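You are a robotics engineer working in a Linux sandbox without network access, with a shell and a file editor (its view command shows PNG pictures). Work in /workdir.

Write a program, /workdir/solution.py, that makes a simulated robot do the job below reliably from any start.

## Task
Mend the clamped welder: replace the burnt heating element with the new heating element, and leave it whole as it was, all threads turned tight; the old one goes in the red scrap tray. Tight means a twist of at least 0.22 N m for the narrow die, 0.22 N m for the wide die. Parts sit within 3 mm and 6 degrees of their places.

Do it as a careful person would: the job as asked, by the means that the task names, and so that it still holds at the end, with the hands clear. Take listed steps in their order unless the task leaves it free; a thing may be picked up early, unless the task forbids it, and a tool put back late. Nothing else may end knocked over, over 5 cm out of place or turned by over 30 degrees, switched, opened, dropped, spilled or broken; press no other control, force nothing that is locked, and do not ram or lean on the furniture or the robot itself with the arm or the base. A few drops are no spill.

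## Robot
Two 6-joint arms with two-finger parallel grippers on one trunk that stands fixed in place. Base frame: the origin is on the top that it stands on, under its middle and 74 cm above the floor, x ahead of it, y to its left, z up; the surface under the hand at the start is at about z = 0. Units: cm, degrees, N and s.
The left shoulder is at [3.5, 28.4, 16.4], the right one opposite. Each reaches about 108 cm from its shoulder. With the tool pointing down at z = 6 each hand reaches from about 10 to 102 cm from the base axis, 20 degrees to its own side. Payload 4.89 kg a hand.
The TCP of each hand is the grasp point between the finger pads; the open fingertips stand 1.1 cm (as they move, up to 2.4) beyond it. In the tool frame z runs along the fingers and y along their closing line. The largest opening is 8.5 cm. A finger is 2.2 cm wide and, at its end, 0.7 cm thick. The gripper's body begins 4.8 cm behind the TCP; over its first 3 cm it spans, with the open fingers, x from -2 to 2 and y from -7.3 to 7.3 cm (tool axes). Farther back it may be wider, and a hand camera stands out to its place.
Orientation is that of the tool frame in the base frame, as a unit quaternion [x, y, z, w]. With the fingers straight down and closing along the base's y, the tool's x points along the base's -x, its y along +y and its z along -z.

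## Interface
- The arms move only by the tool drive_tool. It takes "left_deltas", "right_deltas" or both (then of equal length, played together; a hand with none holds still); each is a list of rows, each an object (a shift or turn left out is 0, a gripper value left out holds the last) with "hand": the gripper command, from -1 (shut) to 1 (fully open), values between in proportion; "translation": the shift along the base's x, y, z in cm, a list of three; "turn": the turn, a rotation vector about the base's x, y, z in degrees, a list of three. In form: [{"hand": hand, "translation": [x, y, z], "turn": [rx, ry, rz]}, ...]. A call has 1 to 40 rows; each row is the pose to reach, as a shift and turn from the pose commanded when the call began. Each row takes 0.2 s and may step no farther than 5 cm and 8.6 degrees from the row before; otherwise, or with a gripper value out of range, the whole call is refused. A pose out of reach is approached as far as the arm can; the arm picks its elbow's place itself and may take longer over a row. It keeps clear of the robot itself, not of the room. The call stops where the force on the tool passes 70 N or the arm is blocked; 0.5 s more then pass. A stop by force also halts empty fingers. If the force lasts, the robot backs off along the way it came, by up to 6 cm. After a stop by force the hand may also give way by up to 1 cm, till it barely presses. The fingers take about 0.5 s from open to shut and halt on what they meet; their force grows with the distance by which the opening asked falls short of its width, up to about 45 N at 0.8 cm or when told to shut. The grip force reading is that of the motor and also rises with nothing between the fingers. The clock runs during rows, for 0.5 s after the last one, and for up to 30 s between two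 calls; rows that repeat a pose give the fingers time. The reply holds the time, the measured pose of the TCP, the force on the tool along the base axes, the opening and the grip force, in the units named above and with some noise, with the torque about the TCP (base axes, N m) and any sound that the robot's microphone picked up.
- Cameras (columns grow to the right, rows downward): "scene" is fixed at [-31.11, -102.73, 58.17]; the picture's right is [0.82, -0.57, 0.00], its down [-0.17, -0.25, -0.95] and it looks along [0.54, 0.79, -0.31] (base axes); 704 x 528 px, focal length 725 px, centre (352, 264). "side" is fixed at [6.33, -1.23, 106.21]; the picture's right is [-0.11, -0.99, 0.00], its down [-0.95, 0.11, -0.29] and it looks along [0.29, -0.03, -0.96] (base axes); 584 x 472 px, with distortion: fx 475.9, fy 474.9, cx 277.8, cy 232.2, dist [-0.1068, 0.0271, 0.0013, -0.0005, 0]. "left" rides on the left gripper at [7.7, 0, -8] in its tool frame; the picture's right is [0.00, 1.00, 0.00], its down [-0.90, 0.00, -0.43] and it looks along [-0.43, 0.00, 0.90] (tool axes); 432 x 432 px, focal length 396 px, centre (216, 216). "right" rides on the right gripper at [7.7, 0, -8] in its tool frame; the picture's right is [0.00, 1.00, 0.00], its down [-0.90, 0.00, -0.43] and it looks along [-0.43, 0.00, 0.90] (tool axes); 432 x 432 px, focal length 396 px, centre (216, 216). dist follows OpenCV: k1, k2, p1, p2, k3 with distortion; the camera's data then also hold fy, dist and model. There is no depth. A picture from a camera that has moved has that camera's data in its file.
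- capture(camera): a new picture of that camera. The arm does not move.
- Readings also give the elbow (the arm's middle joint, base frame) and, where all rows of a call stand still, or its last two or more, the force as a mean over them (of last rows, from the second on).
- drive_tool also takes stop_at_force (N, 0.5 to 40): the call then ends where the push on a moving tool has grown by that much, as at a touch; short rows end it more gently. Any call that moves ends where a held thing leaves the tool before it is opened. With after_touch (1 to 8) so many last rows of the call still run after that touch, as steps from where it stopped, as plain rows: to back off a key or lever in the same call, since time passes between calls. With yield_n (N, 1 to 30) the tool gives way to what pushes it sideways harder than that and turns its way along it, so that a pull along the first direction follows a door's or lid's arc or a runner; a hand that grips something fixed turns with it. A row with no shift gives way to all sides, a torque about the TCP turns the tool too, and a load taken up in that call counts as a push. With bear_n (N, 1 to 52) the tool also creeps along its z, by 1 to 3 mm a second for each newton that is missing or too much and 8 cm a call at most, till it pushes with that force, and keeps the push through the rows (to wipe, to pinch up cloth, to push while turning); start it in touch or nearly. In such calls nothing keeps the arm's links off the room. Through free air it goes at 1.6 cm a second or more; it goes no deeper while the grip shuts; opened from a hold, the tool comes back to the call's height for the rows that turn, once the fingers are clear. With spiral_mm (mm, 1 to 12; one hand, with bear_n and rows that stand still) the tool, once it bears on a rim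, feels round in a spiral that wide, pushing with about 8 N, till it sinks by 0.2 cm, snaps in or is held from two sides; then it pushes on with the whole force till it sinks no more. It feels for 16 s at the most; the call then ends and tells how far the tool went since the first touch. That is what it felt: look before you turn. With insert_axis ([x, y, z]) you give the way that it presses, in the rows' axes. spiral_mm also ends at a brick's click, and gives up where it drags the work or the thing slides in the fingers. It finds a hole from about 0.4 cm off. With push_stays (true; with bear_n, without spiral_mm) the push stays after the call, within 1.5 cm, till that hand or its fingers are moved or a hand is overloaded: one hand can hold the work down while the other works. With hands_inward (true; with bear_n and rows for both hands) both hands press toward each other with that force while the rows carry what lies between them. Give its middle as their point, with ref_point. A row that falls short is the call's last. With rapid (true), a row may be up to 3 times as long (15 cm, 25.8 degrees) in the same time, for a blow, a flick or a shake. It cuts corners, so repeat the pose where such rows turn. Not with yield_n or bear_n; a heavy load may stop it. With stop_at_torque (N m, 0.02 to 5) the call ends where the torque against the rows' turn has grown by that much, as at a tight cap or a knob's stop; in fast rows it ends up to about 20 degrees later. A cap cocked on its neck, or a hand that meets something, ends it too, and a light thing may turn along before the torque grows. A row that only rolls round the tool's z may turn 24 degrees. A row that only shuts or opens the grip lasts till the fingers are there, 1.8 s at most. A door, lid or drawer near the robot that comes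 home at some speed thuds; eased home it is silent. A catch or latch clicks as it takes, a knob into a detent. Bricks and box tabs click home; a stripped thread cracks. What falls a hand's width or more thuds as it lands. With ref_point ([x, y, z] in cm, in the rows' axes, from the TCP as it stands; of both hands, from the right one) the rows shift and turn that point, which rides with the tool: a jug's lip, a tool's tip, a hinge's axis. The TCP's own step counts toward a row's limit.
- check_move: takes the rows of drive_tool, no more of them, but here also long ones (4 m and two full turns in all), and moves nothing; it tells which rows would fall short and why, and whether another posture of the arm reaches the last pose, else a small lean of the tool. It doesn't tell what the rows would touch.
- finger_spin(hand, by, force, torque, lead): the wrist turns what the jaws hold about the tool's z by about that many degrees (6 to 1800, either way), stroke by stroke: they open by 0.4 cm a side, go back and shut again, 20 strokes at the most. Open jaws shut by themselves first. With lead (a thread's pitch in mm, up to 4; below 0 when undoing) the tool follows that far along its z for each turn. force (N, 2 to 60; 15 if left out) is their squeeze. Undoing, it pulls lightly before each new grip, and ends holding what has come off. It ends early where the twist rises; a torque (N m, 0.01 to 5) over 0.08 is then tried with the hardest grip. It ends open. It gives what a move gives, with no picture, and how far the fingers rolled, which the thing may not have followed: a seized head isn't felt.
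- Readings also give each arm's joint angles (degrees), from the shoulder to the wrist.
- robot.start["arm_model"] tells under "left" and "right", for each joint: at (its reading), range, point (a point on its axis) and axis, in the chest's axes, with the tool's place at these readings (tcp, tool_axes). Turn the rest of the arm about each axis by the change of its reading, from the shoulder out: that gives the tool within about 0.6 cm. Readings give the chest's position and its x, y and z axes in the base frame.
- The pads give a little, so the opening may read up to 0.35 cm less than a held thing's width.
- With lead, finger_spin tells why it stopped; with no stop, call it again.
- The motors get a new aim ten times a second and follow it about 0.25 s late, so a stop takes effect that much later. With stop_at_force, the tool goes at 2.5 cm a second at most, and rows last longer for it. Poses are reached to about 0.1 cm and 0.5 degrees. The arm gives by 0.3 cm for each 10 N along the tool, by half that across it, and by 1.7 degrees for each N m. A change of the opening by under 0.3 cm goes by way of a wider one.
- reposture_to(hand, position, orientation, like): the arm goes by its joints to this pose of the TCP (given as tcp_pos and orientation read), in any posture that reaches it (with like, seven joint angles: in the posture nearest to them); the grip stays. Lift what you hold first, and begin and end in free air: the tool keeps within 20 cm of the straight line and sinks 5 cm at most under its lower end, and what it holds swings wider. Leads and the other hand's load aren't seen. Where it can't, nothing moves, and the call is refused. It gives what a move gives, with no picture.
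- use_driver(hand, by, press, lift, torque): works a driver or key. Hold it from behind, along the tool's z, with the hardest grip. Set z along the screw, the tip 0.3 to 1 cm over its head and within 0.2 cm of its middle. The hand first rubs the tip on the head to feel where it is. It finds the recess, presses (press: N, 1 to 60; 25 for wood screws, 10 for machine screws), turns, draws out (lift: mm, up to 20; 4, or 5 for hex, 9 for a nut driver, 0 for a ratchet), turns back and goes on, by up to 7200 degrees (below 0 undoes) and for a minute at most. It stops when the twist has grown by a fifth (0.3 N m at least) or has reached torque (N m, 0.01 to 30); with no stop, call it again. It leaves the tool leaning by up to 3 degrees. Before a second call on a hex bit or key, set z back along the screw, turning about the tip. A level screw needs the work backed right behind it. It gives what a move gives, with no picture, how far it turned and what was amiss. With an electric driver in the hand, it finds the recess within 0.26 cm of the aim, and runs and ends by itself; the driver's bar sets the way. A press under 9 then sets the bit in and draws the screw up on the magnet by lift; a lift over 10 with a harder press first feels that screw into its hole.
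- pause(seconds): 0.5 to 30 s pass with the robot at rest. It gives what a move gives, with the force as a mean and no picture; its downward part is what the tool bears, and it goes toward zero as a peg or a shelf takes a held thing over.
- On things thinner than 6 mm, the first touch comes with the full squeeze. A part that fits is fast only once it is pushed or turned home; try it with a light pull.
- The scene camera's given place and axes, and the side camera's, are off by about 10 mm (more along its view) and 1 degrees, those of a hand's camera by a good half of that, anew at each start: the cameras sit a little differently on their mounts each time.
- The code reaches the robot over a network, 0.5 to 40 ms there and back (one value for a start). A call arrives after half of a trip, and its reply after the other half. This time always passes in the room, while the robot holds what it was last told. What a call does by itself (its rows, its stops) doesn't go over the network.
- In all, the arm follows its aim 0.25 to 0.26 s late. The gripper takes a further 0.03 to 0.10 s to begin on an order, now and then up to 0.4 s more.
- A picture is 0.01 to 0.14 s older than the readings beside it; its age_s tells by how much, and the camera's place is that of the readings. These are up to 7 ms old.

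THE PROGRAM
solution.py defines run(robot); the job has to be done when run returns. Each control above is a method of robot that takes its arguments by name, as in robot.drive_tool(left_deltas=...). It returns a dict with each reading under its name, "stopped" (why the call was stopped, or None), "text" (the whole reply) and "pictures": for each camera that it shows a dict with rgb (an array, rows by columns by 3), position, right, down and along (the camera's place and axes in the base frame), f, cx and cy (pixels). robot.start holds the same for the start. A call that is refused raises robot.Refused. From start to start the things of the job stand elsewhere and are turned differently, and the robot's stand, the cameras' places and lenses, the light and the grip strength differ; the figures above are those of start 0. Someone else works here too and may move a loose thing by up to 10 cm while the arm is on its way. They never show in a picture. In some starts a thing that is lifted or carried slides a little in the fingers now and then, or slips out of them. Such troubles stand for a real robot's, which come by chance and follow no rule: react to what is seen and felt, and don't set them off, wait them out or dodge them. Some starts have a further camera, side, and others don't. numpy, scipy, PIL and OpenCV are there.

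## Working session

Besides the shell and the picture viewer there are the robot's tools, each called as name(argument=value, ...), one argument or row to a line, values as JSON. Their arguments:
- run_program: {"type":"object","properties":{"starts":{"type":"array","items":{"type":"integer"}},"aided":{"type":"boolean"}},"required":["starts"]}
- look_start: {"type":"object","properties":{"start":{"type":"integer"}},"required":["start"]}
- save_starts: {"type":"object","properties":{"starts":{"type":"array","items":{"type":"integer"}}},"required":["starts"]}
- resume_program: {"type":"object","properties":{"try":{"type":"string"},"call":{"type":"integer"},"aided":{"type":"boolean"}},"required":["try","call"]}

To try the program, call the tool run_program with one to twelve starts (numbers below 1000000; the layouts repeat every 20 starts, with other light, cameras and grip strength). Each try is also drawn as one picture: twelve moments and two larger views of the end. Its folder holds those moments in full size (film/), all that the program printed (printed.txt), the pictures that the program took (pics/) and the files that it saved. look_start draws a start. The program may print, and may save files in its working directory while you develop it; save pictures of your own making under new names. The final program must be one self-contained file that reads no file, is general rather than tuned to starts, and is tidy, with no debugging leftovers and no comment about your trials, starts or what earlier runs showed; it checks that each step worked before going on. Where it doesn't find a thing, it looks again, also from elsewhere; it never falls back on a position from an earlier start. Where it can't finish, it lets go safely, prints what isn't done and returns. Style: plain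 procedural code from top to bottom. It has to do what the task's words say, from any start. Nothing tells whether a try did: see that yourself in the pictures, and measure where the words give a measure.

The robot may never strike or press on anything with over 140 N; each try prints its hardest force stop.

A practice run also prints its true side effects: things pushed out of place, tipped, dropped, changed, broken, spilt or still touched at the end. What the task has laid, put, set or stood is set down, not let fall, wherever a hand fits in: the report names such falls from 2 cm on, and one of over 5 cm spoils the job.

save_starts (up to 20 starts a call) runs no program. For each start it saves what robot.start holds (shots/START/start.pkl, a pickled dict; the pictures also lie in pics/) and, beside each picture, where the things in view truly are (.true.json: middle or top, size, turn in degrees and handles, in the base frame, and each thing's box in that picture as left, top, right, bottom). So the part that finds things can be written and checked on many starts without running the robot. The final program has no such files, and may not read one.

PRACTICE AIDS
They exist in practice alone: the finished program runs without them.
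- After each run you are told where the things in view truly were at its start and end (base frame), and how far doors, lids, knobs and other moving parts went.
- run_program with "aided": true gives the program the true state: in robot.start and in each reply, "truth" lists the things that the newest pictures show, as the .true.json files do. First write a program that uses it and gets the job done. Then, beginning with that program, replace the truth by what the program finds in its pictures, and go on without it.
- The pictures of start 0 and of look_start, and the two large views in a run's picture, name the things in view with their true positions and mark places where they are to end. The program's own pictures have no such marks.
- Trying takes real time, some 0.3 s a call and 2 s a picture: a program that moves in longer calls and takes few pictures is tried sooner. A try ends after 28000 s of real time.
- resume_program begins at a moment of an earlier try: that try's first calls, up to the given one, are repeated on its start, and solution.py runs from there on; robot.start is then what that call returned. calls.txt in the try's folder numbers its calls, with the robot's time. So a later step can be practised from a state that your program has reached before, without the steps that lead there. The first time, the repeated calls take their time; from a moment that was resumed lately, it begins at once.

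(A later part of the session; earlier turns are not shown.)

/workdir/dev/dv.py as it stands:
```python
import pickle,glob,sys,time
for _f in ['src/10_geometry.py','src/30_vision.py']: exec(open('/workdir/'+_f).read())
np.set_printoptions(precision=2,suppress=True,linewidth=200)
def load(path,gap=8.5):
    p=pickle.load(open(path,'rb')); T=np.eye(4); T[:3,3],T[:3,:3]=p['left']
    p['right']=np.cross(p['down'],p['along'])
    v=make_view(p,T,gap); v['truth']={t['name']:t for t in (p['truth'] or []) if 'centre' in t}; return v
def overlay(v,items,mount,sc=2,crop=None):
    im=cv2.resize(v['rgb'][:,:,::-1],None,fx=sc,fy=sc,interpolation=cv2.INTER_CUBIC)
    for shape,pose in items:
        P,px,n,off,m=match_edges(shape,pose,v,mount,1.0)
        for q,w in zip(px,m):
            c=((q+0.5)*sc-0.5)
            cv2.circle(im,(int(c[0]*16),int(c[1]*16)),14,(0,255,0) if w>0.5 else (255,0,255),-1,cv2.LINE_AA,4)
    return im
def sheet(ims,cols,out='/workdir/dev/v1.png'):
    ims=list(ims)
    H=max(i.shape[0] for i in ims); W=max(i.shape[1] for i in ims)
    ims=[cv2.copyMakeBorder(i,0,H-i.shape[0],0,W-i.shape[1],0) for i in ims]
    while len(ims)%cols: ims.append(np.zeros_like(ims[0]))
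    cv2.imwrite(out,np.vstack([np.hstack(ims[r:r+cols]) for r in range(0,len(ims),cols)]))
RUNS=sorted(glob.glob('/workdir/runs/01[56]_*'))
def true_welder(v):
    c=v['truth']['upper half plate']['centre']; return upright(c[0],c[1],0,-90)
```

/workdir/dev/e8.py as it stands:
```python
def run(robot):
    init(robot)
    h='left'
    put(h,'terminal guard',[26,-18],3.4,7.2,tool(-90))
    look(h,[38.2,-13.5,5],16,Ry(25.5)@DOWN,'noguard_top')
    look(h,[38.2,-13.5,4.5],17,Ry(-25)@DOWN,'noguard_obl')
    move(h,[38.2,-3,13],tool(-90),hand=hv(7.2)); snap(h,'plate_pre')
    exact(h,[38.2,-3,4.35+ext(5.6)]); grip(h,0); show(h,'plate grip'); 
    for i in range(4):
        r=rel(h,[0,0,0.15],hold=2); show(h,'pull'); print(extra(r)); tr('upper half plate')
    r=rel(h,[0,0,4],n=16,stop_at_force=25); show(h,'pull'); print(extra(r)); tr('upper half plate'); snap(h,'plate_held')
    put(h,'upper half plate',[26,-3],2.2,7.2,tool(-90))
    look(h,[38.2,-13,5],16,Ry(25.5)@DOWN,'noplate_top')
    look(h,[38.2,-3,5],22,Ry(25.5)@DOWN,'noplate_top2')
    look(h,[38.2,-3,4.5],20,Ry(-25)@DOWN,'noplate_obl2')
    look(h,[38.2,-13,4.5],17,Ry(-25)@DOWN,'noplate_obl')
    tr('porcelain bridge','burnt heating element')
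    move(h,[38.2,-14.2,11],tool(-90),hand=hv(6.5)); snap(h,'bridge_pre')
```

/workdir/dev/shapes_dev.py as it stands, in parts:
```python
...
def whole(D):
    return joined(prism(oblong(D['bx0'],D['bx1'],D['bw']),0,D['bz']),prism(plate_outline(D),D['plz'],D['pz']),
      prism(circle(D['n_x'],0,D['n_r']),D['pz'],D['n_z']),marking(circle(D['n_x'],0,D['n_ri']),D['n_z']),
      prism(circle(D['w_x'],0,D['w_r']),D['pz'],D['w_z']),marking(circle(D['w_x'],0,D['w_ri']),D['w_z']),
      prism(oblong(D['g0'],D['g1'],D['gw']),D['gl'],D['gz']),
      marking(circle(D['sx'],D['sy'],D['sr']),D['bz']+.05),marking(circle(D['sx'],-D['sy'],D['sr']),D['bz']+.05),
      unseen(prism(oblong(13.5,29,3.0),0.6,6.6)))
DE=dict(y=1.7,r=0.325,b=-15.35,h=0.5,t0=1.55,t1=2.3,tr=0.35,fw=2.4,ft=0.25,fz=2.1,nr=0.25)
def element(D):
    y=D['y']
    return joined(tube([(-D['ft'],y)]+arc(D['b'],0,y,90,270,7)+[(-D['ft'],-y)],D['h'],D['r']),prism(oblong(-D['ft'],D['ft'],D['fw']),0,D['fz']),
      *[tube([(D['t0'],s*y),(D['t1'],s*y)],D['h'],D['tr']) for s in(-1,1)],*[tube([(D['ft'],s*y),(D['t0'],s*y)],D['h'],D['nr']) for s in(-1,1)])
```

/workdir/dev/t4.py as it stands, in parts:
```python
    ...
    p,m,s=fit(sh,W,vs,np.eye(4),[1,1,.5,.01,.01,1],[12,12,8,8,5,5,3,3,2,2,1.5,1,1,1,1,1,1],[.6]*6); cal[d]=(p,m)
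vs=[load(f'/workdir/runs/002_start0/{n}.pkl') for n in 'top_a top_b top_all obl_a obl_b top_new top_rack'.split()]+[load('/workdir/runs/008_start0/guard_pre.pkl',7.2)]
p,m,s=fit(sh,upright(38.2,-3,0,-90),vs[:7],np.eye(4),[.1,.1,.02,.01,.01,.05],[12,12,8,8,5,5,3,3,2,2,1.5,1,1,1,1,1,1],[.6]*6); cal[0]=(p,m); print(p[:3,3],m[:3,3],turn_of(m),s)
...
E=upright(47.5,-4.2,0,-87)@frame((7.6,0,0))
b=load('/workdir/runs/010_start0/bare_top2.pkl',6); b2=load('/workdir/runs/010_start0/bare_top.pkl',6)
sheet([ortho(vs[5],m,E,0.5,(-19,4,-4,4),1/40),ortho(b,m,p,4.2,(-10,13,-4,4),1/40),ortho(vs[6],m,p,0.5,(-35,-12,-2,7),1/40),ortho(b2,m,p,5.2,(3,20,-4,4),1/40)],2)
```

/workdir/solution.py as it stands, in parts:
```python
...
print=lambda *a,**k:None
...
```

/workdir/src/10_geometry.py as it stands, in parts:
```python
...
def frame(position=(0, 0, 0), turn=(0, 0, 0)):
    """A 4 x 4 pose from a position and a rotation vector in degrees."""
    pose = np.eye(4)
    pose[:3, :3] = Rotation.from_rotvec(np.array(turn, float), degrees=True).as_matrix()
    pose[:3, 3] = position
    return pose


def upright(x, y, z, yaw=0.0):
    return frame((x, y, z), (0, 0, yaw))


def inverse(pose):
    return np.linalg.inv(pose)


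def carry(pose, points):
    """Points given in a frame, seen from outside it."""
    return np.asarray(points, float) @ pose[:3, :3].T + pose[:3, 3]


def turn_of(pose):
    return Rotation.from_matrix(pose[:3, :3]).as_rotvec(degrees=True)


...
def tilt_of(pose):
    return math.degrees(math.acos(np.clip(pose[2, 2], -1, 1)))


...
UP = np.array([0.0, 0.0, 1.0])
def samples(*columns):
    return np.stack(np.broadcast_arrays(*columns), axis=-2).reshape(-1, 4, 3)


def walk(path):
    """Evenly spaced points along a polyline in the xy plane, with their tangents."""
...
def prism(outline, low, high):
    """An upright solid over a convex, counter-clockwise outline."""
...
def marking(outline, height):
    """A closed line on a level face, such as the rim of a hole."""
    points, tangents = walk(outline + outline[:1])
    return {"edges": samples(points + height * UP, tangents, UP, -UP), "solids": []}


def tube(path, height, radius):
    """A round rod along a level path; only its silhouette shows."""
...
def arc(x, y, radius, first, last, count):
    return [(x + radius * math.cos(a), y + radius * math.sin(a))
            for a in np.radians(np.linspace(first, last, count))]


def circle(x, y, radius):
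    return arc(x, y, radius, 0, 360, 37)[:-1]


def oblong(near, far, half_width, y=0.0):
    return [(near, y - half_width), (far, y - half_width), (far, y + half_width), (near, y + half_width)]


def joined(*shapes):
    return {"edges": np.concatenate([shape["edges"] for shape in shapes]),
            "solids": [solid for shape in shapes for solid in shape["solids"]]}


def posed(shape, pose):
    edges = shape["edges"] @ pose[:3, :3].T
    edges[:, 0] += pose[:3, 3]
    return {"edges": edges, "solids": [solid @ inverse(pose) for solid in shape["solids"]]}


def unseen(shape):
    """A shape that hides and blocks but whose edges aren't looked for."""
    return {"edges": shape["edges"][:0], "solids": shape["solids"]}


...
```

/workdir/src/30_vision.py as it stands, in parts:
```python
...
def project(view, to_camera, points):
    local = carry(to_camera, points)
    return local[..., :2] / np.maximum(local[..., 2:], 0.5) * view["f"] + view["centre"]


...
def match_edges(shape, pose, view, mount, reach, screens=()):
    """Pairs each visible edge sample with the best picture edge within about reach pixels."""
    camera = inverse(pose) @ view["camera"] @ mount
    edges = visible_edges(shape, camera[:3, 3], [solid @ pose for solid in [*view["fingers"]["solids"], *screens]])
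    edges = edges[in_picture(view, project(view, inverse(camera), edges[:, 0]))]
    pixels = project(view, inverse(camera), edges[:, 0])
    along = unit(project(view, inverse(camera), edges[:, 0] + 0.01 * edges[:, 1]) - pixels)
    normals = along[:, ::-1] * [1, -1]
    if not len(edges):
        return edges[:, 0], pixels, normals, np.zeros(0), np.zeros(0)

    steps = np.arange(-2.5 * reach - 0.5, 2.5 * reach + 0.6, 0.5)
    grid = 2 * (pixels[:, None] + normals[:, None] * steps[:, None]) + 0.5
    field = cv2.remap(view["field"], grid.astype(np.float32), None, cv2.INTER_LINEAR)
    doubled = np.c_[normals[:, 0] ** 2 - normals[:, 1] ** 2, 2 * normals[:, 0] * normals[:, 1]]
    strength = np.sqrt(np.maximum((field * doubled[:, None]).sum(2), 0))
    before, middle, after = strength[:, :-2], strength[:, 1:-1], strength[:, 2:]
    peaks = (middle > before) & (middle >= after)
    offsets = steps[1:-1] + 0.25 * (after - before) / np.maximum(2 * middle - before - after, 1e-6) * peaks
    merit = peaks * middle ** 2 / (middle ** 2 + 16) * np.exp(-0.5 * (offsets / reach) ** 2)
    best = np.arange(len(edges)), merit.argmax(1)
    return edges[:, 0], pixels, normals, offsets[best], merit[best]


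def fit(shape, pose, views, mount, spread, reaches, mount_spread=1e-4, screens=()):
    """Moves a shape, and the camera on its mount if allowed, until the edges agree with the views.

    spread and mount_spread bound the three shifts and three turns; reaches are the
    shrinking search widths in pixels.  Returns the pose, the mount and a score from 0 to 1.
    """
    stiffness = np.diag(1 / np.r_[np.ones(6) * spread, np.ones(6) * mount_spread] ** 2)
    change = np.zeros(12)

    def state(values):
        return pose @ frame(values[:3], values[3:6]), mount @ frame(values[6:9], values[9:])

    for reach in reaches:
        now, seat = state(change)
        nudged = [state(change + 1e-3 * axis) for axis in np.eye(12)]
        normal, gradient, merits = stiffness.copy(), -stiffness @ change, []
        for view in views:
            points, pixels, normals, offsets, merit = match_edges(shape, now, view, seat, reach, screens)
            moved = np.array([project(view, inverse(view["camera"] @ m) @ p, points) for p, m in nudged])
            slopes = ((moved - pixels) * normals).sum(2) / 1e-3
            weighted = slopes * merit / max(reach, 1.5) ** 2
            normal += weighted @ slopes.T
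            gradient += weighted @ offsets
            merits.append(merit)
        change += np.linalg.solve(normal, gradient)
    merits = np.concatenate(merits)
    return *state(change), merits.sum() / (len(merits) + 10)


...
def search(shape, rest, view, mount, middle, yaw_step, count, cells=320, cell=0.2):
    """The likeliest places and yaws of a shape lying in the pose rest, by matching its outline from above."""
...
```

View /workdir/dev/v1.png

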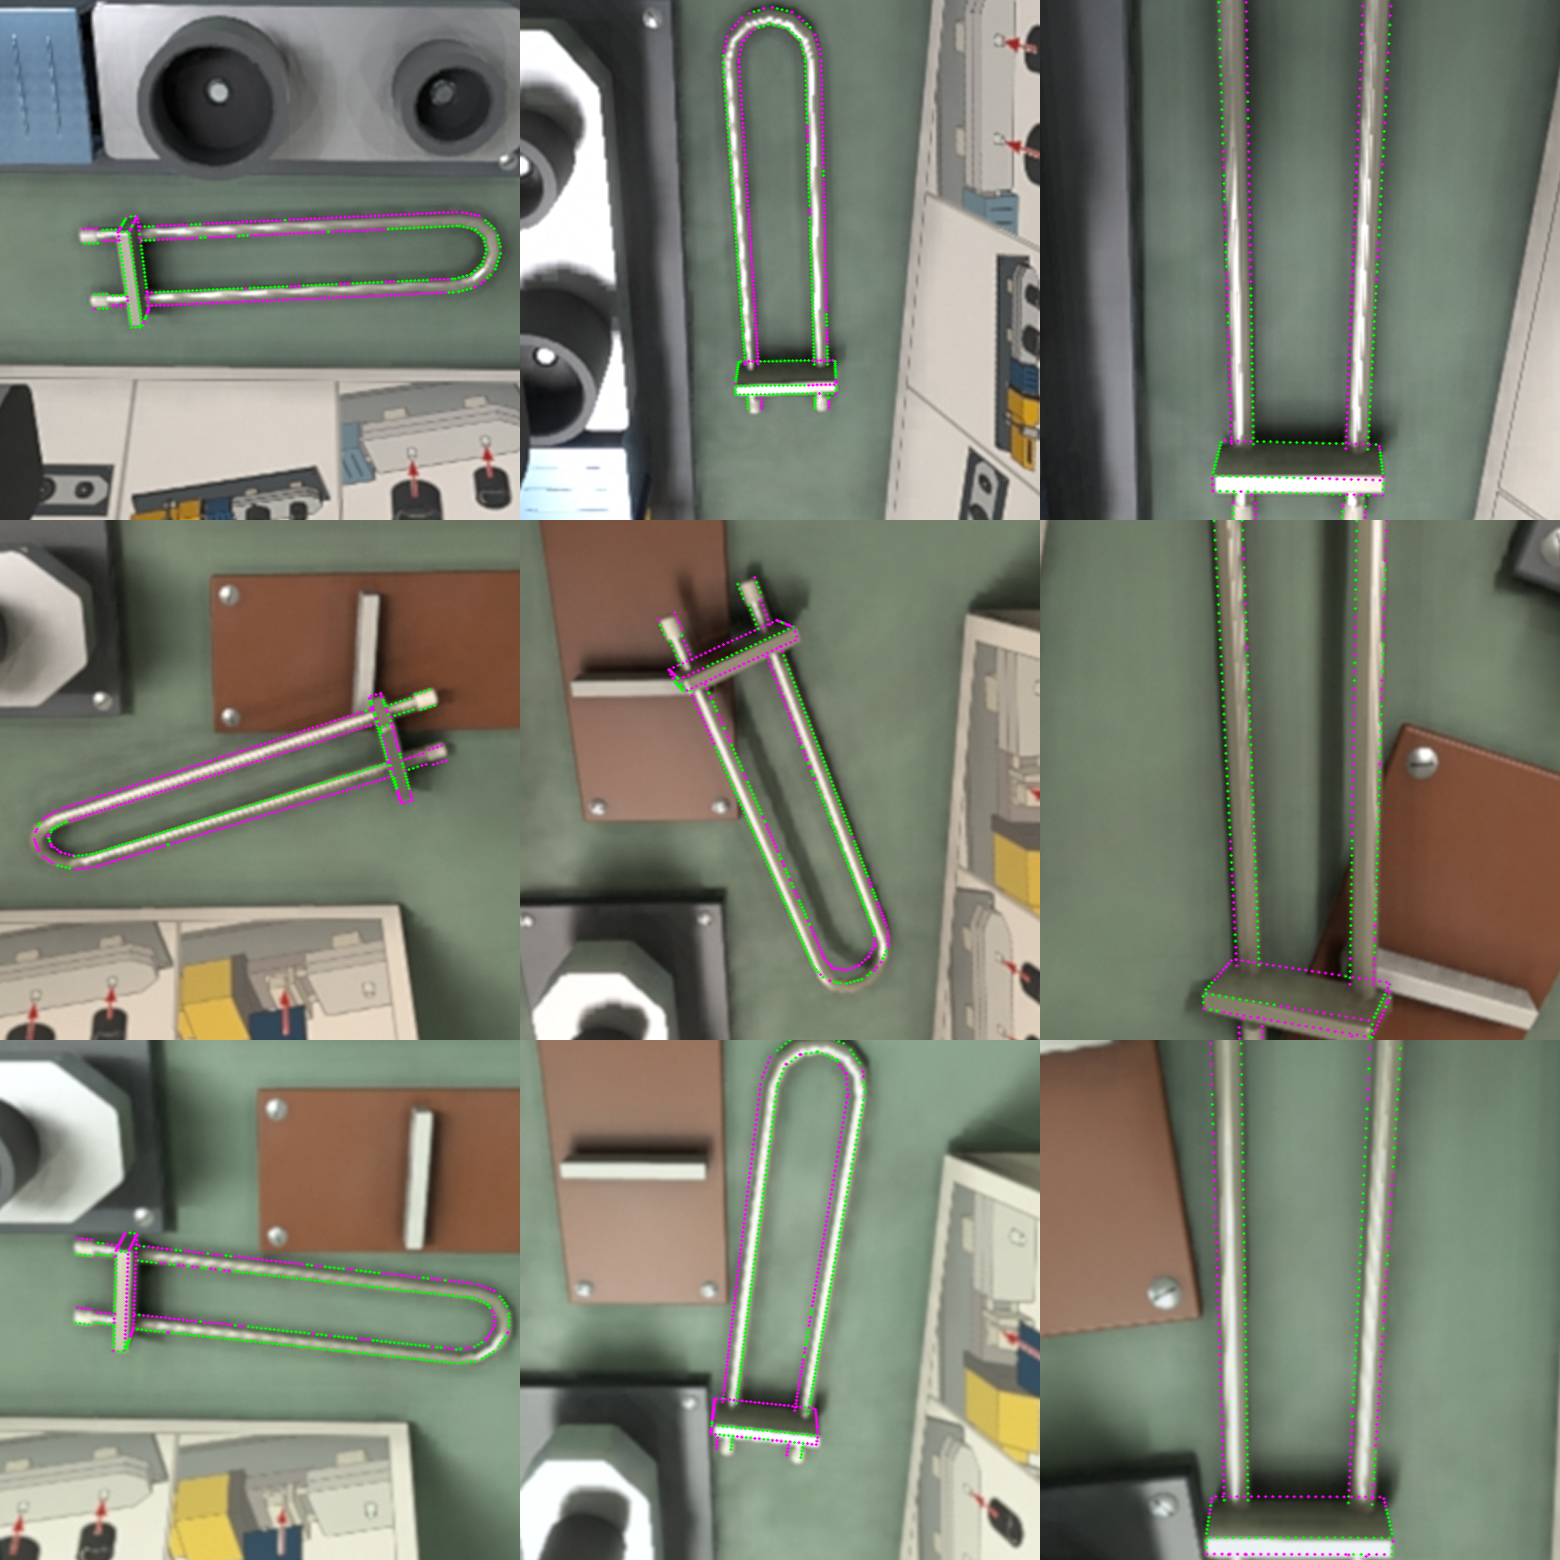

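```bash
cd /workdir; cat > dev/t7.py <<'E'
exec(open('/workdir/dev/dv.py').read()); exec(open('/workdir/dev/shapes_dev.py').read())
cal=pickle.load(open('/workdir/dev/cal.pkl','rb')); res=pickle.load(open('/workdir/dev/el.pkl','rb'))
good=[d for d in RUNS if pickle.load(open(f'{d}/n0.pkl','rb'))['age_s']<0.06][:9]
data=[[[load(f'{d}/{n}.pkl') for n in 'n0 n1 n2 n3'.split()],res[d],cal[d][1]] for d in good]
def total():
    sh=element(DE); return np.mean([match_edges(sh,W,v,m,1.0)[4].sum()/ (len(match_edges(sh,W,v,m,1.0)[4])) for vs,W,m in data for v in vs])
for it in range(4):
    for e in data: e[1]=fit(element(DE),e[1],e[0],e[2],[2,2,2,15,10,10],[3,2,1.5,1,1])[0]
    for k in 'y r b h t0 t1 tr fw ft fz nr'.split():
        b=DE[k]; st=[.08,.05,.03,.02][it]; sc=[]
        for q in (-2,-1,0,1,2): DE[k]=b+q*st; sc.append(total())
        DE[k]=float(round(b+(np.argmax(sc)-2)*st,3))
    print(total(),DE,flush=True)
E
time python3 dev/t7.py
```

```text
0.6608338756749412 {'y': 1.7, 'r': 0.245, 'b': -15.35, 'h': 0.5, 't0': 1.55, 't1': 2.3, 'tr': 0.27, 'fw': 2.4, 'ft': 0.25, 'fz': 2.1, 'nr': 0.25}
0.6893128104995029 {'y': 1.7, 'r': 0.295, 'b': -15.35, 'h': 0.55, 't0': 1.55, 't1': 2.4, 'tr': 0.32, 'fw': 2.4, 'ft': 0.25, 'fz': 2.05, 'nr': 0.25}
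0.7080548115952882 {'y': 1.7, 'r': 0.265, 'b': -15.35, 'h': 0.55, 't0': 1.55, 't1': 2.34, 'tr': 0.32, 'fw': 2.4, 'ft': 0.28, 'fz': 2.05, 'nr': 0.28}
0.712179510937442 {'y': 1.7, 'r': 0.285, 'b': -15.35, 'h': 0.55, 't0': 1.57, 't1': 2.34, 'tr': 0.3, 'fw': 2.38, 'ft': 0.28, 'fz': 2.05, 'nr': 0.28}
real	0m27.728s
user	0m27.563s
sys	0m0.316s
```

```bash
cd /workdir; sed -i "s/^DE=.*/DE=dict(y=1.7,r=0.29,b=-15.37,h=0.55,t0=1.6,t1=2.38,tr=0.32,fw=2.4,ft=0.28,fz=2.05,nr=0.27)/" dev/shapes_dev.py
cat > dev/t8.py <<'E'
exec(open('/workdir/dev/dv.py').read()); exec(open('/workdir/dev/shapes_dev.py').read())
cal=pickle.load(open('/workdir/dev/cal.pkl','rb')); res=pickle.load(open('/workdir/dev/el.pkl','rb')); el=element(DE); sh=whole(D)
old=edge_field
def mk(K,K2,c0):
    def ef(image,blur):
        im=cv2.GaussianBlur(image.astype(np.float32),(0,0),blur); L=im.mean(2)
        ch=np.dstack([L,K*(im[...,0]-im[...,1])/(L+c0),K2*(im[...,0]+im[...,1]-2*im[...,2])/(L+c0)])
        a=cv2.Sobel(ch,cv2.CV_32F,1,0); b=cv2.Sobel(ch,cv2.CV_32F,0,1)
        f=np.dstack([(a**2-b**2).sum(2),(2*a*b).sum(2)]); e=np.linalg.norm(f,axis=2)
        return f/(np.median(e[e>0])+1.0)
    return ef
for name,ef in [('old',old),('K200',mk(200,70,40)),('K500',mk(500,150,40)),('K1000',mk(1000,300,60))]:
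    edge_field=ef; E=[];Wd=[]
    for d in RUNS:
        W,m=cal[d]; vs=[load(f'{d}/{n}.pkl') for n in 'n0 n1 n3'.split()]; t=vs[0]['truth']['new heating element']
        q,_,s=fit(el,res[d]@frame((.2,.15,.2),(5,1,0)),vs,m,[2,2,2,15,10,10],[8,5,5,3,3,2,1.5,1,1])
        f,_,s2=fit(el,res[d]@frame((-15,0,0),(0,0,180)),vs,m,[2,2,2,15,10,10],[8,5,5,3,3,2,1.5,1,1])
        E.append([*(carry(q,[-7.5,0,1.03])-t['centre']-(W[:3,3]-true_welder(load(f'{d}/c0.pkl'))[:3,3])),tilt_of(q)-t['tilt'],s,s-s2])
        vs=[load(f'{d}/{n}.pkl') for n in 's1 c0 c2'.split()]
        Wd.append(fit(sh,W,vs,m,[1,1,.5,.01,.01,1],[2,1,1],.3)[2])
    E=np.array(E); print(name,'rms',np.sqrt((E[:,:4]**2).mean(0)),'max',np.abs(E[:,:4]).max(0),'score',E[:,4].mean().round(2),E[:,4].min().round(2),'gap',E[:,5].mean().round(2),E[:,5].min().round(2),'welder',np.mean(Wd).round(2),np.min(Wd).round(2),flush=True)
E
time python3 dev/t8.py
```

```text
old rms [0.07 0.11 0.22 3.93] max [ 0.15  0.2   0.53 12.36] score 0.66 0.52 gap 0.15 0.05 welder 0.79 0.72
K200 rms [0.07 0.11 0.22 3.78] max [ 0.15  0.2   0.53 11.67] score 0.66 0.51 gap 0.16 0.04 welder 0.78 0.71
K500 rms [0.07 0.11 0.2  3.43] max [ 0.16  0.2   0.54 10.82] score 0.63 0.5 gap 0.15 0.04 welder 0.73 0.66
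K1000 rms [0.07 0.11 0.2  3.41] max [ 0.15  0.19  0.52 10.77] score 0.62 0.51 gap 0.14 0.06 welder 0.66 0.59
real	1m2.669s
user	1m1.367s
sys	0m1.428s
```

```bash
cd /workdir; cat > dev/t9.py <<'E'
exec(open('/workdir/dev/dv.py').read()); exec(open('/workdir/dev/shapes_dev.py').read())
cal=pickle.load(open('/workdir/dev/cal.pkl','rb')); res=pickle.load(open('/workdir/dev/el.pkl','rb')); el=element(DE); sh=whole(D)
src=open('/workdir/src/30_vision.py').read()
soft=src.replace("""    best = np.arange(len(edges)), merit.argmax(1)
    return edges[:, 0], pixels, normals, offsets[best], merit[best]""","""    return edges[:, 0], pixels, normals, (merit*offsets).sum(1)/(merit.sum(1)+1e-6), merit.max(1)""")
e=el['edges']; legs=(e[:,0,0]<-0.4)&(e[:,0,0]>-14.8); keep=~legs|(np.round(e[:,0,0]/0.2+0.25).astype(int)%2==0); thin=dict(el,edges=e[keep])
V={d:[load(f'{d}/{n}.pkl') for n in 'n0 n1 n3'.split()] for d in RUNS}
off={d:cal[d][0][:3,3]-true_welder(load(f'{d}/c0.pkl'))[:3,3] for d in RUNS}
for name,code,shape,R in [('hard',src,el,[8,5,5,3,3,2,1.5,1,1]),('soft',soft,el,[8,5,5,3,3,2,1.5,1,1]),('softlong',soft,el,[8,8,6,6,4,4,4,3,3,3,2,2,1.5,1,1]),('softlongthin',soft,thin,[8,8,6,6,4,4,4,3,3,3,2,2,1.5,1,1])]:
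    exec(code); E=[]; rng=np.random.default_rng(0)
    for d in RUNS:
        W,m=cal[d]; vs=V[d]; t=vs[0]['truth']['new heating element']
        f,_,s2=fit(shape,res[d]@frame((-15,0,0),(0,0,180)),vs,m,[2,2,2,15,10,10],R)
        for k in range(3):
            q,_,s=fit(shape,res[d]@frame(rng.normal(0,[.2,.2,.4]),rng.normal(0,[8,2,1])),vs,m,[2,2,2,15,10,10],R)
            E.append([*(carry(q,[-7.5,0,1.03])-t['centre']-off[d]),tilt_of(q)-t['tilt'],s,s-s2])
    E=np.array(E); print(name,'rms',np.sqrt((E[:,:4]**2).mean(0)),'max',np.abs(E[:,:4]).max(0),'score',E[:,4].mean().round(2),E[:,4].min().round(2),'gap',E[:,5].mean().round(2),E[:,5].min().round(2),flush=True)
E
time python3 dev/t9.py
```

```text
hard rms [0.14 0.14 0.35 5.96] max [ 0.51  0.32  1.15 31.16] score 0.63 0.41 gap 0.12 -0.11
soft rms [0.1  0.13 0.34 3.5 ] max [ 0.29  0.25  0.93 22.28] score 0.64 0.45 gap 0.15 -0.04
softlong rms [0.08 0.14 0.31 1.74] max [0.15 0.25 0.66 4.78] score 0.65 0.45 gap 0.17 0.04
softlongthin rms [0.08 0.13 0.27 1.71] max [0.16 0.23 0.61 6.06] score 0.65 0.43 gap 0.24 0.09
real	0m37.380s
user	0m36.801s
sys	0m0.736s
```

```bash
cd /workdir; python3 - <<'E'
s=open('src/30_vision.py').read()
s=s.replace('''    """Pairs each visible edge sample with the best picture edge within about reach pixels."""''','''    """For each visible edge sample: its pixel and normal, and the offset and merit of the picture's edges near it."""''')
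s=s.replace("        return edges[:, 0], pixels, normals, np.zeros(0), np.zeros(0)","        return edges, pixels, normals, np.zeros(0), np.zeros(0)")
s=s.replace("""    best = np.arange(len(edges)), merit.argmax(1)
    return edges[:, 0], pixels, normals, offsets[best], merit[best]""","""    return edges, pixels, normals, (merit * offsets).sum(1) / (merit.sum(1) + 1e-6), merit.max(1)""")
s=s.replace("""        normal, gradient, merits = stiffness.copy(), -stiffness @ change, []
""","""        normal, gradient, earned, possible = stiffness.copy(), -stiffness @ change, 0.0, 5.0
""")
s=s.replace("""            points, pixels, normals, offsets, merit = match_edges(shape, now, view, seat, reach, screens)
            moved = np.array([project(view, inverse(view["camera"] @ m) @ p, points) for p, m in nudged])
""","""            edges, pixels, normals, offsets, merit = match_edges(shape, now, view, seat, reach, screens)
            # Long lengthwise edges must not outvote the few that run across.
            lengthwise = np.abs(edges[:, 1, 0]) > 0.95
            share = np.where(lengthwise, min(1, ((~lengthwise).sum() + 10) / (lengthwise.sum() + 10)), 1)
            moved = np.array([project(view, inverse(view["camera"] @ m) @ p, edges[:, 0]) for p, m in nudged])
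""")
s=s.replace("weighted = slopes * merit / max","weighted = slopes * share * merit / max")
s=s.replace("            merits.append(merit)\n","            earned += share @ merit\n            possible += share.sum()\n")
s=s.replace("""    merits = np.concatenate(merits)
    return *state(change), merits.sum() / (len(merits) + 10)""","""    return (*state(change), earned / possible)""")
open('src/30_vision.py','w').write(s)
E
cat > src/20_shapes.py <<'E'


# ---------------------------------------------------------------- the things of the job
# The welder's frame lies on the table under the middle of the heating plate, with x towards
# the handle.  A part's frame lies under its middle and is parallel to the welder's when fitted.

def line(x, half_width, height):
    points, tangents = walk([(x, -half_width), (x, half_width)])
    return {"edges": samples(points + height * UP, tangents, UP, -UP), "solids": []}


def rounded(length, width, radius):
    x, y = length / 2 - radius, width / 2 - radius
    return (arc(x, y, radius, 0, 90, 5) + arc(-x, y, radius, 90, 180, 5)
            + arc(-x, -y, radius, 180, 270, 5) + arc(x, -y, radius, 270, 360, 5))


def die(radius, bore, height):
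    return joined(prism(circle(0, 0, radius), 0, height), marking(circle(0, 0, bore), height))


FLANGE = 7.5
PLATE_OUTLINE = [(-8.5, -1.28), (-6.4, -2.8), (8.5, -2.8), (8.5, 2.8), (-6.4, 2.8), (-8.5, 1.28)]
PLATE = joined(prism(PLATE_OUTLINE, 0, 1.2), marking(circle(-4, 0, 0.46), 1.2), marking(circle(4, 0, 0.46), 1.2))
GUARD = prism(oblong(-2.3, 2.3, 2.8), 0, 3.65)
BRIDGE = joined(prism(oblong(-0.7, 0.7, 2.2), 0, 1.2), *[marking(circle(0, y, 0.25), 1.2) for y in (-0.6, 0.6)])
ELEMENT = joined(tube([(FLANGE - 0.28, 1.7)] + arc(-7.87, 0, 1.7, 90, 270, 7) + [(FLANGE - 0.28, -1.7)], 0.55, 0.29),
                 prism(oblong(FLANGE - 0.28, FLANGE + 0.28, 2.4), 0, 2.05),
                 *[tube([(FLANGE + 0.28, y), (9.88, y)], 0.55, 0.3) for y in (-1.7, 1.7)])
TRAY = joined(prism(rounded(25, 10, 1.0), 0, 2.2), marking(rounded(24, 9, 0.5), 2.2))
BODY = joined(prism(oblong(-9, 30, 5), 0, 0.8),
              *[marking(circle(-8.2, y, 0.4), 0.85) for y in (-4.2, 4.2)],
              unseen(prism(PLATE_OUTLINE, 3.0, 4.2)),
              unseen(prism(oblong(-5, 13.5, 2.4), 0.8, 3.4)),
              unseen(prism(oblong(13.5, 20, 3.3), 0.8, 6.6)),
              unseen(prism(oblong(20, 31, 4.0), 0.8, 8.0)))

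TOOL_DOWN = frame(turn=(0, 180, 0))


def tip_reach(gap):
    """How far the fingertips stand beyond the TCP at this opening."""
    return float(np.interp(gap, [2, 3.5, 5.05, 5.63, 7.05, 8.53], [2.4, 2.29, 2.09, 1.97, 1.62, 1.06]))


def fingers(gap, margin):
    """The two fingers in the tool's frame, grown by a margin."""
    inner, tip = gap / 2 - margin, tip_reach(gap) + margin
    thick = 0.7 + 2 * margin
    side = [(inner, -6), (inner + thick + 2.6, -6), (inner + thick + 2.6, tip - 4.5), (inner + thick, tip), (inner, tip)]
    finger = posed(prism(side, -1.1 - margin, 1.1 + margin), frame(turn=(90, 0, 0)))
    return joined(*[posed(finger, frame(turn=(0, 0, turn))) for turn in (-90, 90)])
E
sed -i "s#\['src/10_geometry.py','src/30_vision.py'\]#['src/10_geometry.py','src/20_shapes.py','src/30_vision.py']#" dev/dv.py
cat > dev/t10.py <<'E'
exec(open('/workdir/dev/dv.py').read())
cal=pickle.load(open('/workdir/dev/cal.pkl','rb')); W,m=cal[0]; R='/workdir/runs/'
L=[4,4,3,3,2,2,1.5,1,1]
def rep(n,shape,p,vs,ref,spread=[1,1,1,3,3,3]):
    q,_,s=fit(shape,p,vs,m,spread,L); r=inverse(ref)@q; print(n,r[:3,3],turn_of(r),round(s,2)); return q
vs=[load(R+f'009_start0/{n}.pkl',g) for n,g in [('noplate_top',7.2),('noplate_top2',7.2),('noplate_obl',7.2),('noplate_obl2',7.2),('bridge_pre',5.8)]]
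e=rep('element',ELEMENT,W@frame((2.3,0,3.7)),vs,W); b=rep('bridge',BRIDGE,W@frame((11.2,0,4.5)),vs,W)
ims=[overlay(vs[0],[(ELEMENT,e),(BRIDGE,b)],m,1.25)]
for n,f,g,shape,x,tips in [('guard','008_start0/guard_held',5.6,GUARD,0,1.43),('plate','009_start0/plate_held',5.6,PLATE,0,.15),('bridge','010_start0/bridge_held',4.4,BRIDGE,.5,.05),('burnt','010_start0/burnt_held',4.8,ELEMENT,7.6,.2),('new','011_start0/new_held',4.8,ELEMENT,7.5,.2),('narrow','008_start0/narr_held',3.5,die(1.75,1.25,2.88),0,.8),('wide','008_start0/wide_held',5,die(2.5,2.06,3.54),0,1)]:
    v=load(R+f+'.pkl',g); p=v['tool']@inverse(frame((x,0,tips+tip_reach(g)))@TOOL_DOWN)
    L=[10,10,8,8,6,6,4,4,3,3,2,2,1.5,1,1]; q=rep(n,shape,p,[v],p,[1,.3,1,1,3,1]); im=overlay(v,[(shape,q)],m,1.25)
    for side in np.split(project(v,inverse(v['camera']@m),v['fingers']['edges'][:,0])*1.25,2): cv2.polylines(im,[cv2.convexHull(side.astype(np.int32))],True,(0,255,255))
    ims.append(im)
vs=[load(R+f'002_start0/{n}.pkl') for n in ('top_all','top_rack')]+[load(R+'010_start0/bare_top2.pkl',6)]
t=rep('tray',TRAY,upright(28.7,21.5,0,-90),vs,upright(28.7,21.5,0,-90),[1,1,.05,.1,.1,3])
d=RUNS[1]; W,m=cal[d]; v=load(d+'/s0.pkl'); c=search(TRAY,np.eye(4),v,m,(35,24),3,1)[0]; t=rep('tray',TRAY,c,[v],np.eye(4),[1,1,.05,.1,.1,3]); print(v['truth']['red scrap tray'])
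im=overlay(v,[(TRAY,t)],m,1.25)
for side in np.split(project(v,inverse(v['camera']@m),v['fingers']['edges'][:,0])*1.25,2): cv2.polylines(im,[cv2.convexHull(side.astype(np.int32))],True,(0,255,255))
sheet(ims+[im],3)
E
python3 dev/t10.py
```

```text
element [2.44 0.   3.69] [ 0.21 -0.25  0.01] 0.53
bridge [11.28  0.01  4.55] [-0.04 -2.73 -0.25] 0.69
guard [ 0.52 -0.05 -0.25] [-0.57 -1.49 -0.59] 0.52
plate [0.09 0.02 0.05] [ 0.1   0.21 -0.12] 0.74
bridge [ 0.1  -0.   -0.02] [ 0.04  0.17 -0.05] 0.89
burnt [0.2  0.13 0.06] [ 1.04  0.12 -0.57] 0.54
new [ 0.28  0.02 -0.02] [ 0.25  0.22 -0.18] 0.53
narrow [-0.06  0.08  0.13] [-0.2  -0.59  0.06] 0.63
wide [-0.01  0.07  0.04] [-0.12 -0.11 -0.01] 0.66
tray [-0.15  0.01  0.09] [ 0.06 -0.05  0.12] 0.56
tray [31.06 18.91  0.02] [ -0.01   0.01 -84.26] 0.64
{'name': 'red scrap tray', 'centre': [31.2, 19.1, 1.1], 'size': [25.0, 10.0, 2.2], 'yaw': -84.0, 'tilt': 0, 'foot_top_z': [0.0, 2.2]}
```

View /workdir/dev/v1.png

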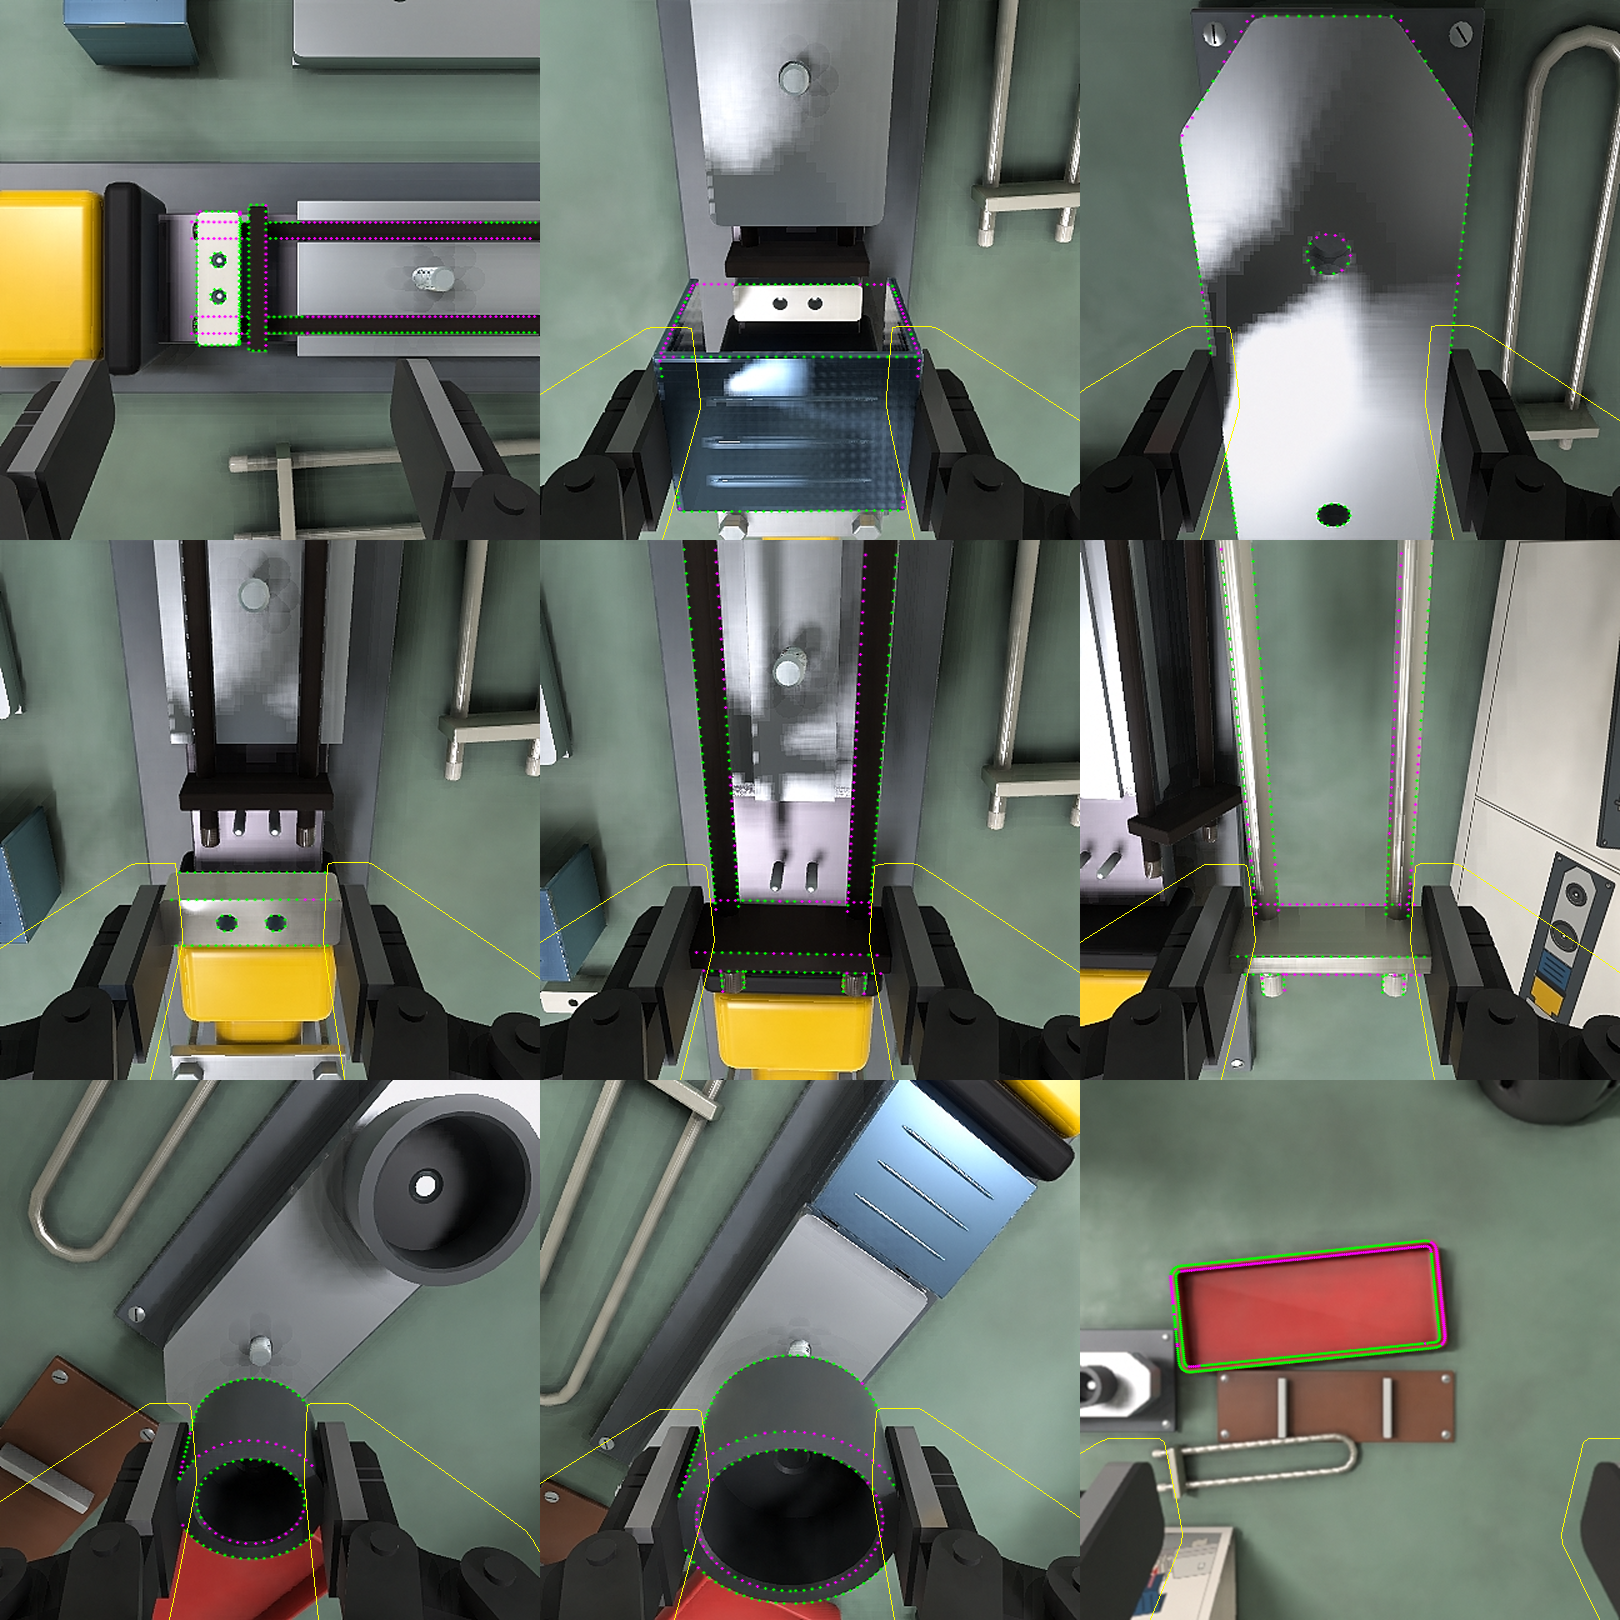

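```bash
cd /workdir; df -h . | tail -1; cat runs/015_start20/pics/010_left.json | head -c 600; echo; head -12 runs/015_start20/calls.txt | cut -c1-200; python3 - <<'E'
import pickle
s=pickle.load(open('shots/0/start.pkl','rb')); print([k for k in s]); print({k:v for k,v in s['pictures']['left'].items() if k!='rgb'}); print(s['arm_model']['left'])
E
grep -h -A3 "heard" runs/01[1-4]_start0/printed.txt | head -5 | cut -c1-400; grep -h "mean" runs/0*_start0/printed.txt | head -3 | cut -c1-300
```

```text
/dev/vda        252G  1.9G   80G   3% /
{"position": [27.17, -5.13, 28.65], "right": [-0.0006, 1.0, -0.0004], "down": [0.9057, 0.0007, 0.424], "along": [0.424, -0.0001, -0.9057], "f": 395.7, "cx": 216.0, "cy": 216.0, "age_s": 0.033}
1 1.4 s drive_tool
2 3.1 s drive_tool
3 4.3 s drive_tool
4 5.8 s drive_tool
5 5.9 s capture
6 8.0 s drive_tool
7 8.0 s capture
8 9.6 s drive_tool
9 9.6 s capture
10 11.0 s drive_tool
11 11.1 s capture
12 14.0 s drive_tool
['stopped', 'text', 'clock', 'left_tcp_pos', 'left_orientation', 'left_ft_force', 'left_wrist_torque', 'left_finger_gap', 'left_finger_force', 'left_joint angles', 'left_elbow', 'right_tcp_pos', 'right_orientation', 'right_ft_force', 'right_wrist_torque', 'right_finger_gap', 'right_finger_force', 'right_joint angles', 'right_elbow', 'chest position', 'chest axes', 'pictures', 'arm_model']
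{'position': array([44.8 , 19.68, 43.37]), 'right': array([ 2.e-04,  1.e+00, -6.e-04]), 'down': array([0.9021, 0.    , 0.4315]), 'along': array([ 4.315e-01, -6.000e-04, -9.021e-01]), 'f': 395.7, 'cx': 216.0, 'cy': 216.0, 'age_s': 0.037}
{'at': [10.5, 0.81, 0.0, 88.2, 89.01, 89.99, 10.5], 'range': [[-170.0, 170.0], [-95.0, 112.0], [0.0, 0.0], [2.0, 164.0], [-66.0, 273.0], [-170.0, 170.0], [-175.0, 175.0]], 'point': [[6.0, 42.0, 0.0], [3.49, 28.43, 0.0], [3.49, 28.43, 0.0], [6.46, 41.2, 42.5], [45.0, 34.06, 43.18], [42.68, 21.57, 43.18], [52.52, 19.75, 33.18]], 'axis': [[0.0, 0.0, -1.0], [0.1822, 0.9833, 0.0], [0.0, 0.0, 0.0], [0.1822, 0.9833, 0.0], [-0.1822, -0.9833, 0.0], [0.9833, -0.1822, 0.0001], [-0.0001, 0.0001, 1.0]], 'slides': [False, False, False, False, False, False, False], 'tcp': [52.52, 19.75, 18.98], 'tool_axes': [[-1.0, 0.0, -0.0001], [0.0, 1.0, -0.0001], [0.0001, -0.0001, -1.0]]}
guard z=10.11 j7=-41.7 Tz=0.0 F=[0.4, 0.7, 0.1] gap=5.6 gf=44.6 None ['heard: pop']
seat [0, 0] [38.2, -14.07, 5.98] z=5.98 j7=-41.8 Tz=0.05 F=[0.8, 1.6, -0.1] gap=5.6 gf=44.4 stopped in row 40 (left hand): the force on the tool changed ['heard: snap']
   T terminal guard ([38.2, -14.1, 4.4], -90.0, 0, [2.6, 6.3], [4.6, 5.6, 3.7])
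  pull z=10.11 j7=-42.0 Tz=0.0 F=[0.0, 0.4, -0.5] gap=5.6 gf=44.2 None ['heard: pop']
seat [0.15, 0] [38.38, -14.12, 9.17] z=9.17 j7=-41.8 Tz=-0.01 F=[0.1, -0.6, 1.6] gap=5.6 gf=44.4 stopped in row 14 (left hand): the force on the tool changed []
['fingers rolled: -619.0', 'strokes: 6'] None ['stopped', 'text', 'clock', 'left_tcp_pos', 'left_orientation', 'left_ft_force', 'left_mean force', 'left_wrist_torque', 'left_finger_gap', 'left_finger_force', 'left_joint angles', 'left_elbow', 'right_tcp_pos', 'right_orientation', 'right_ft_force', '
```

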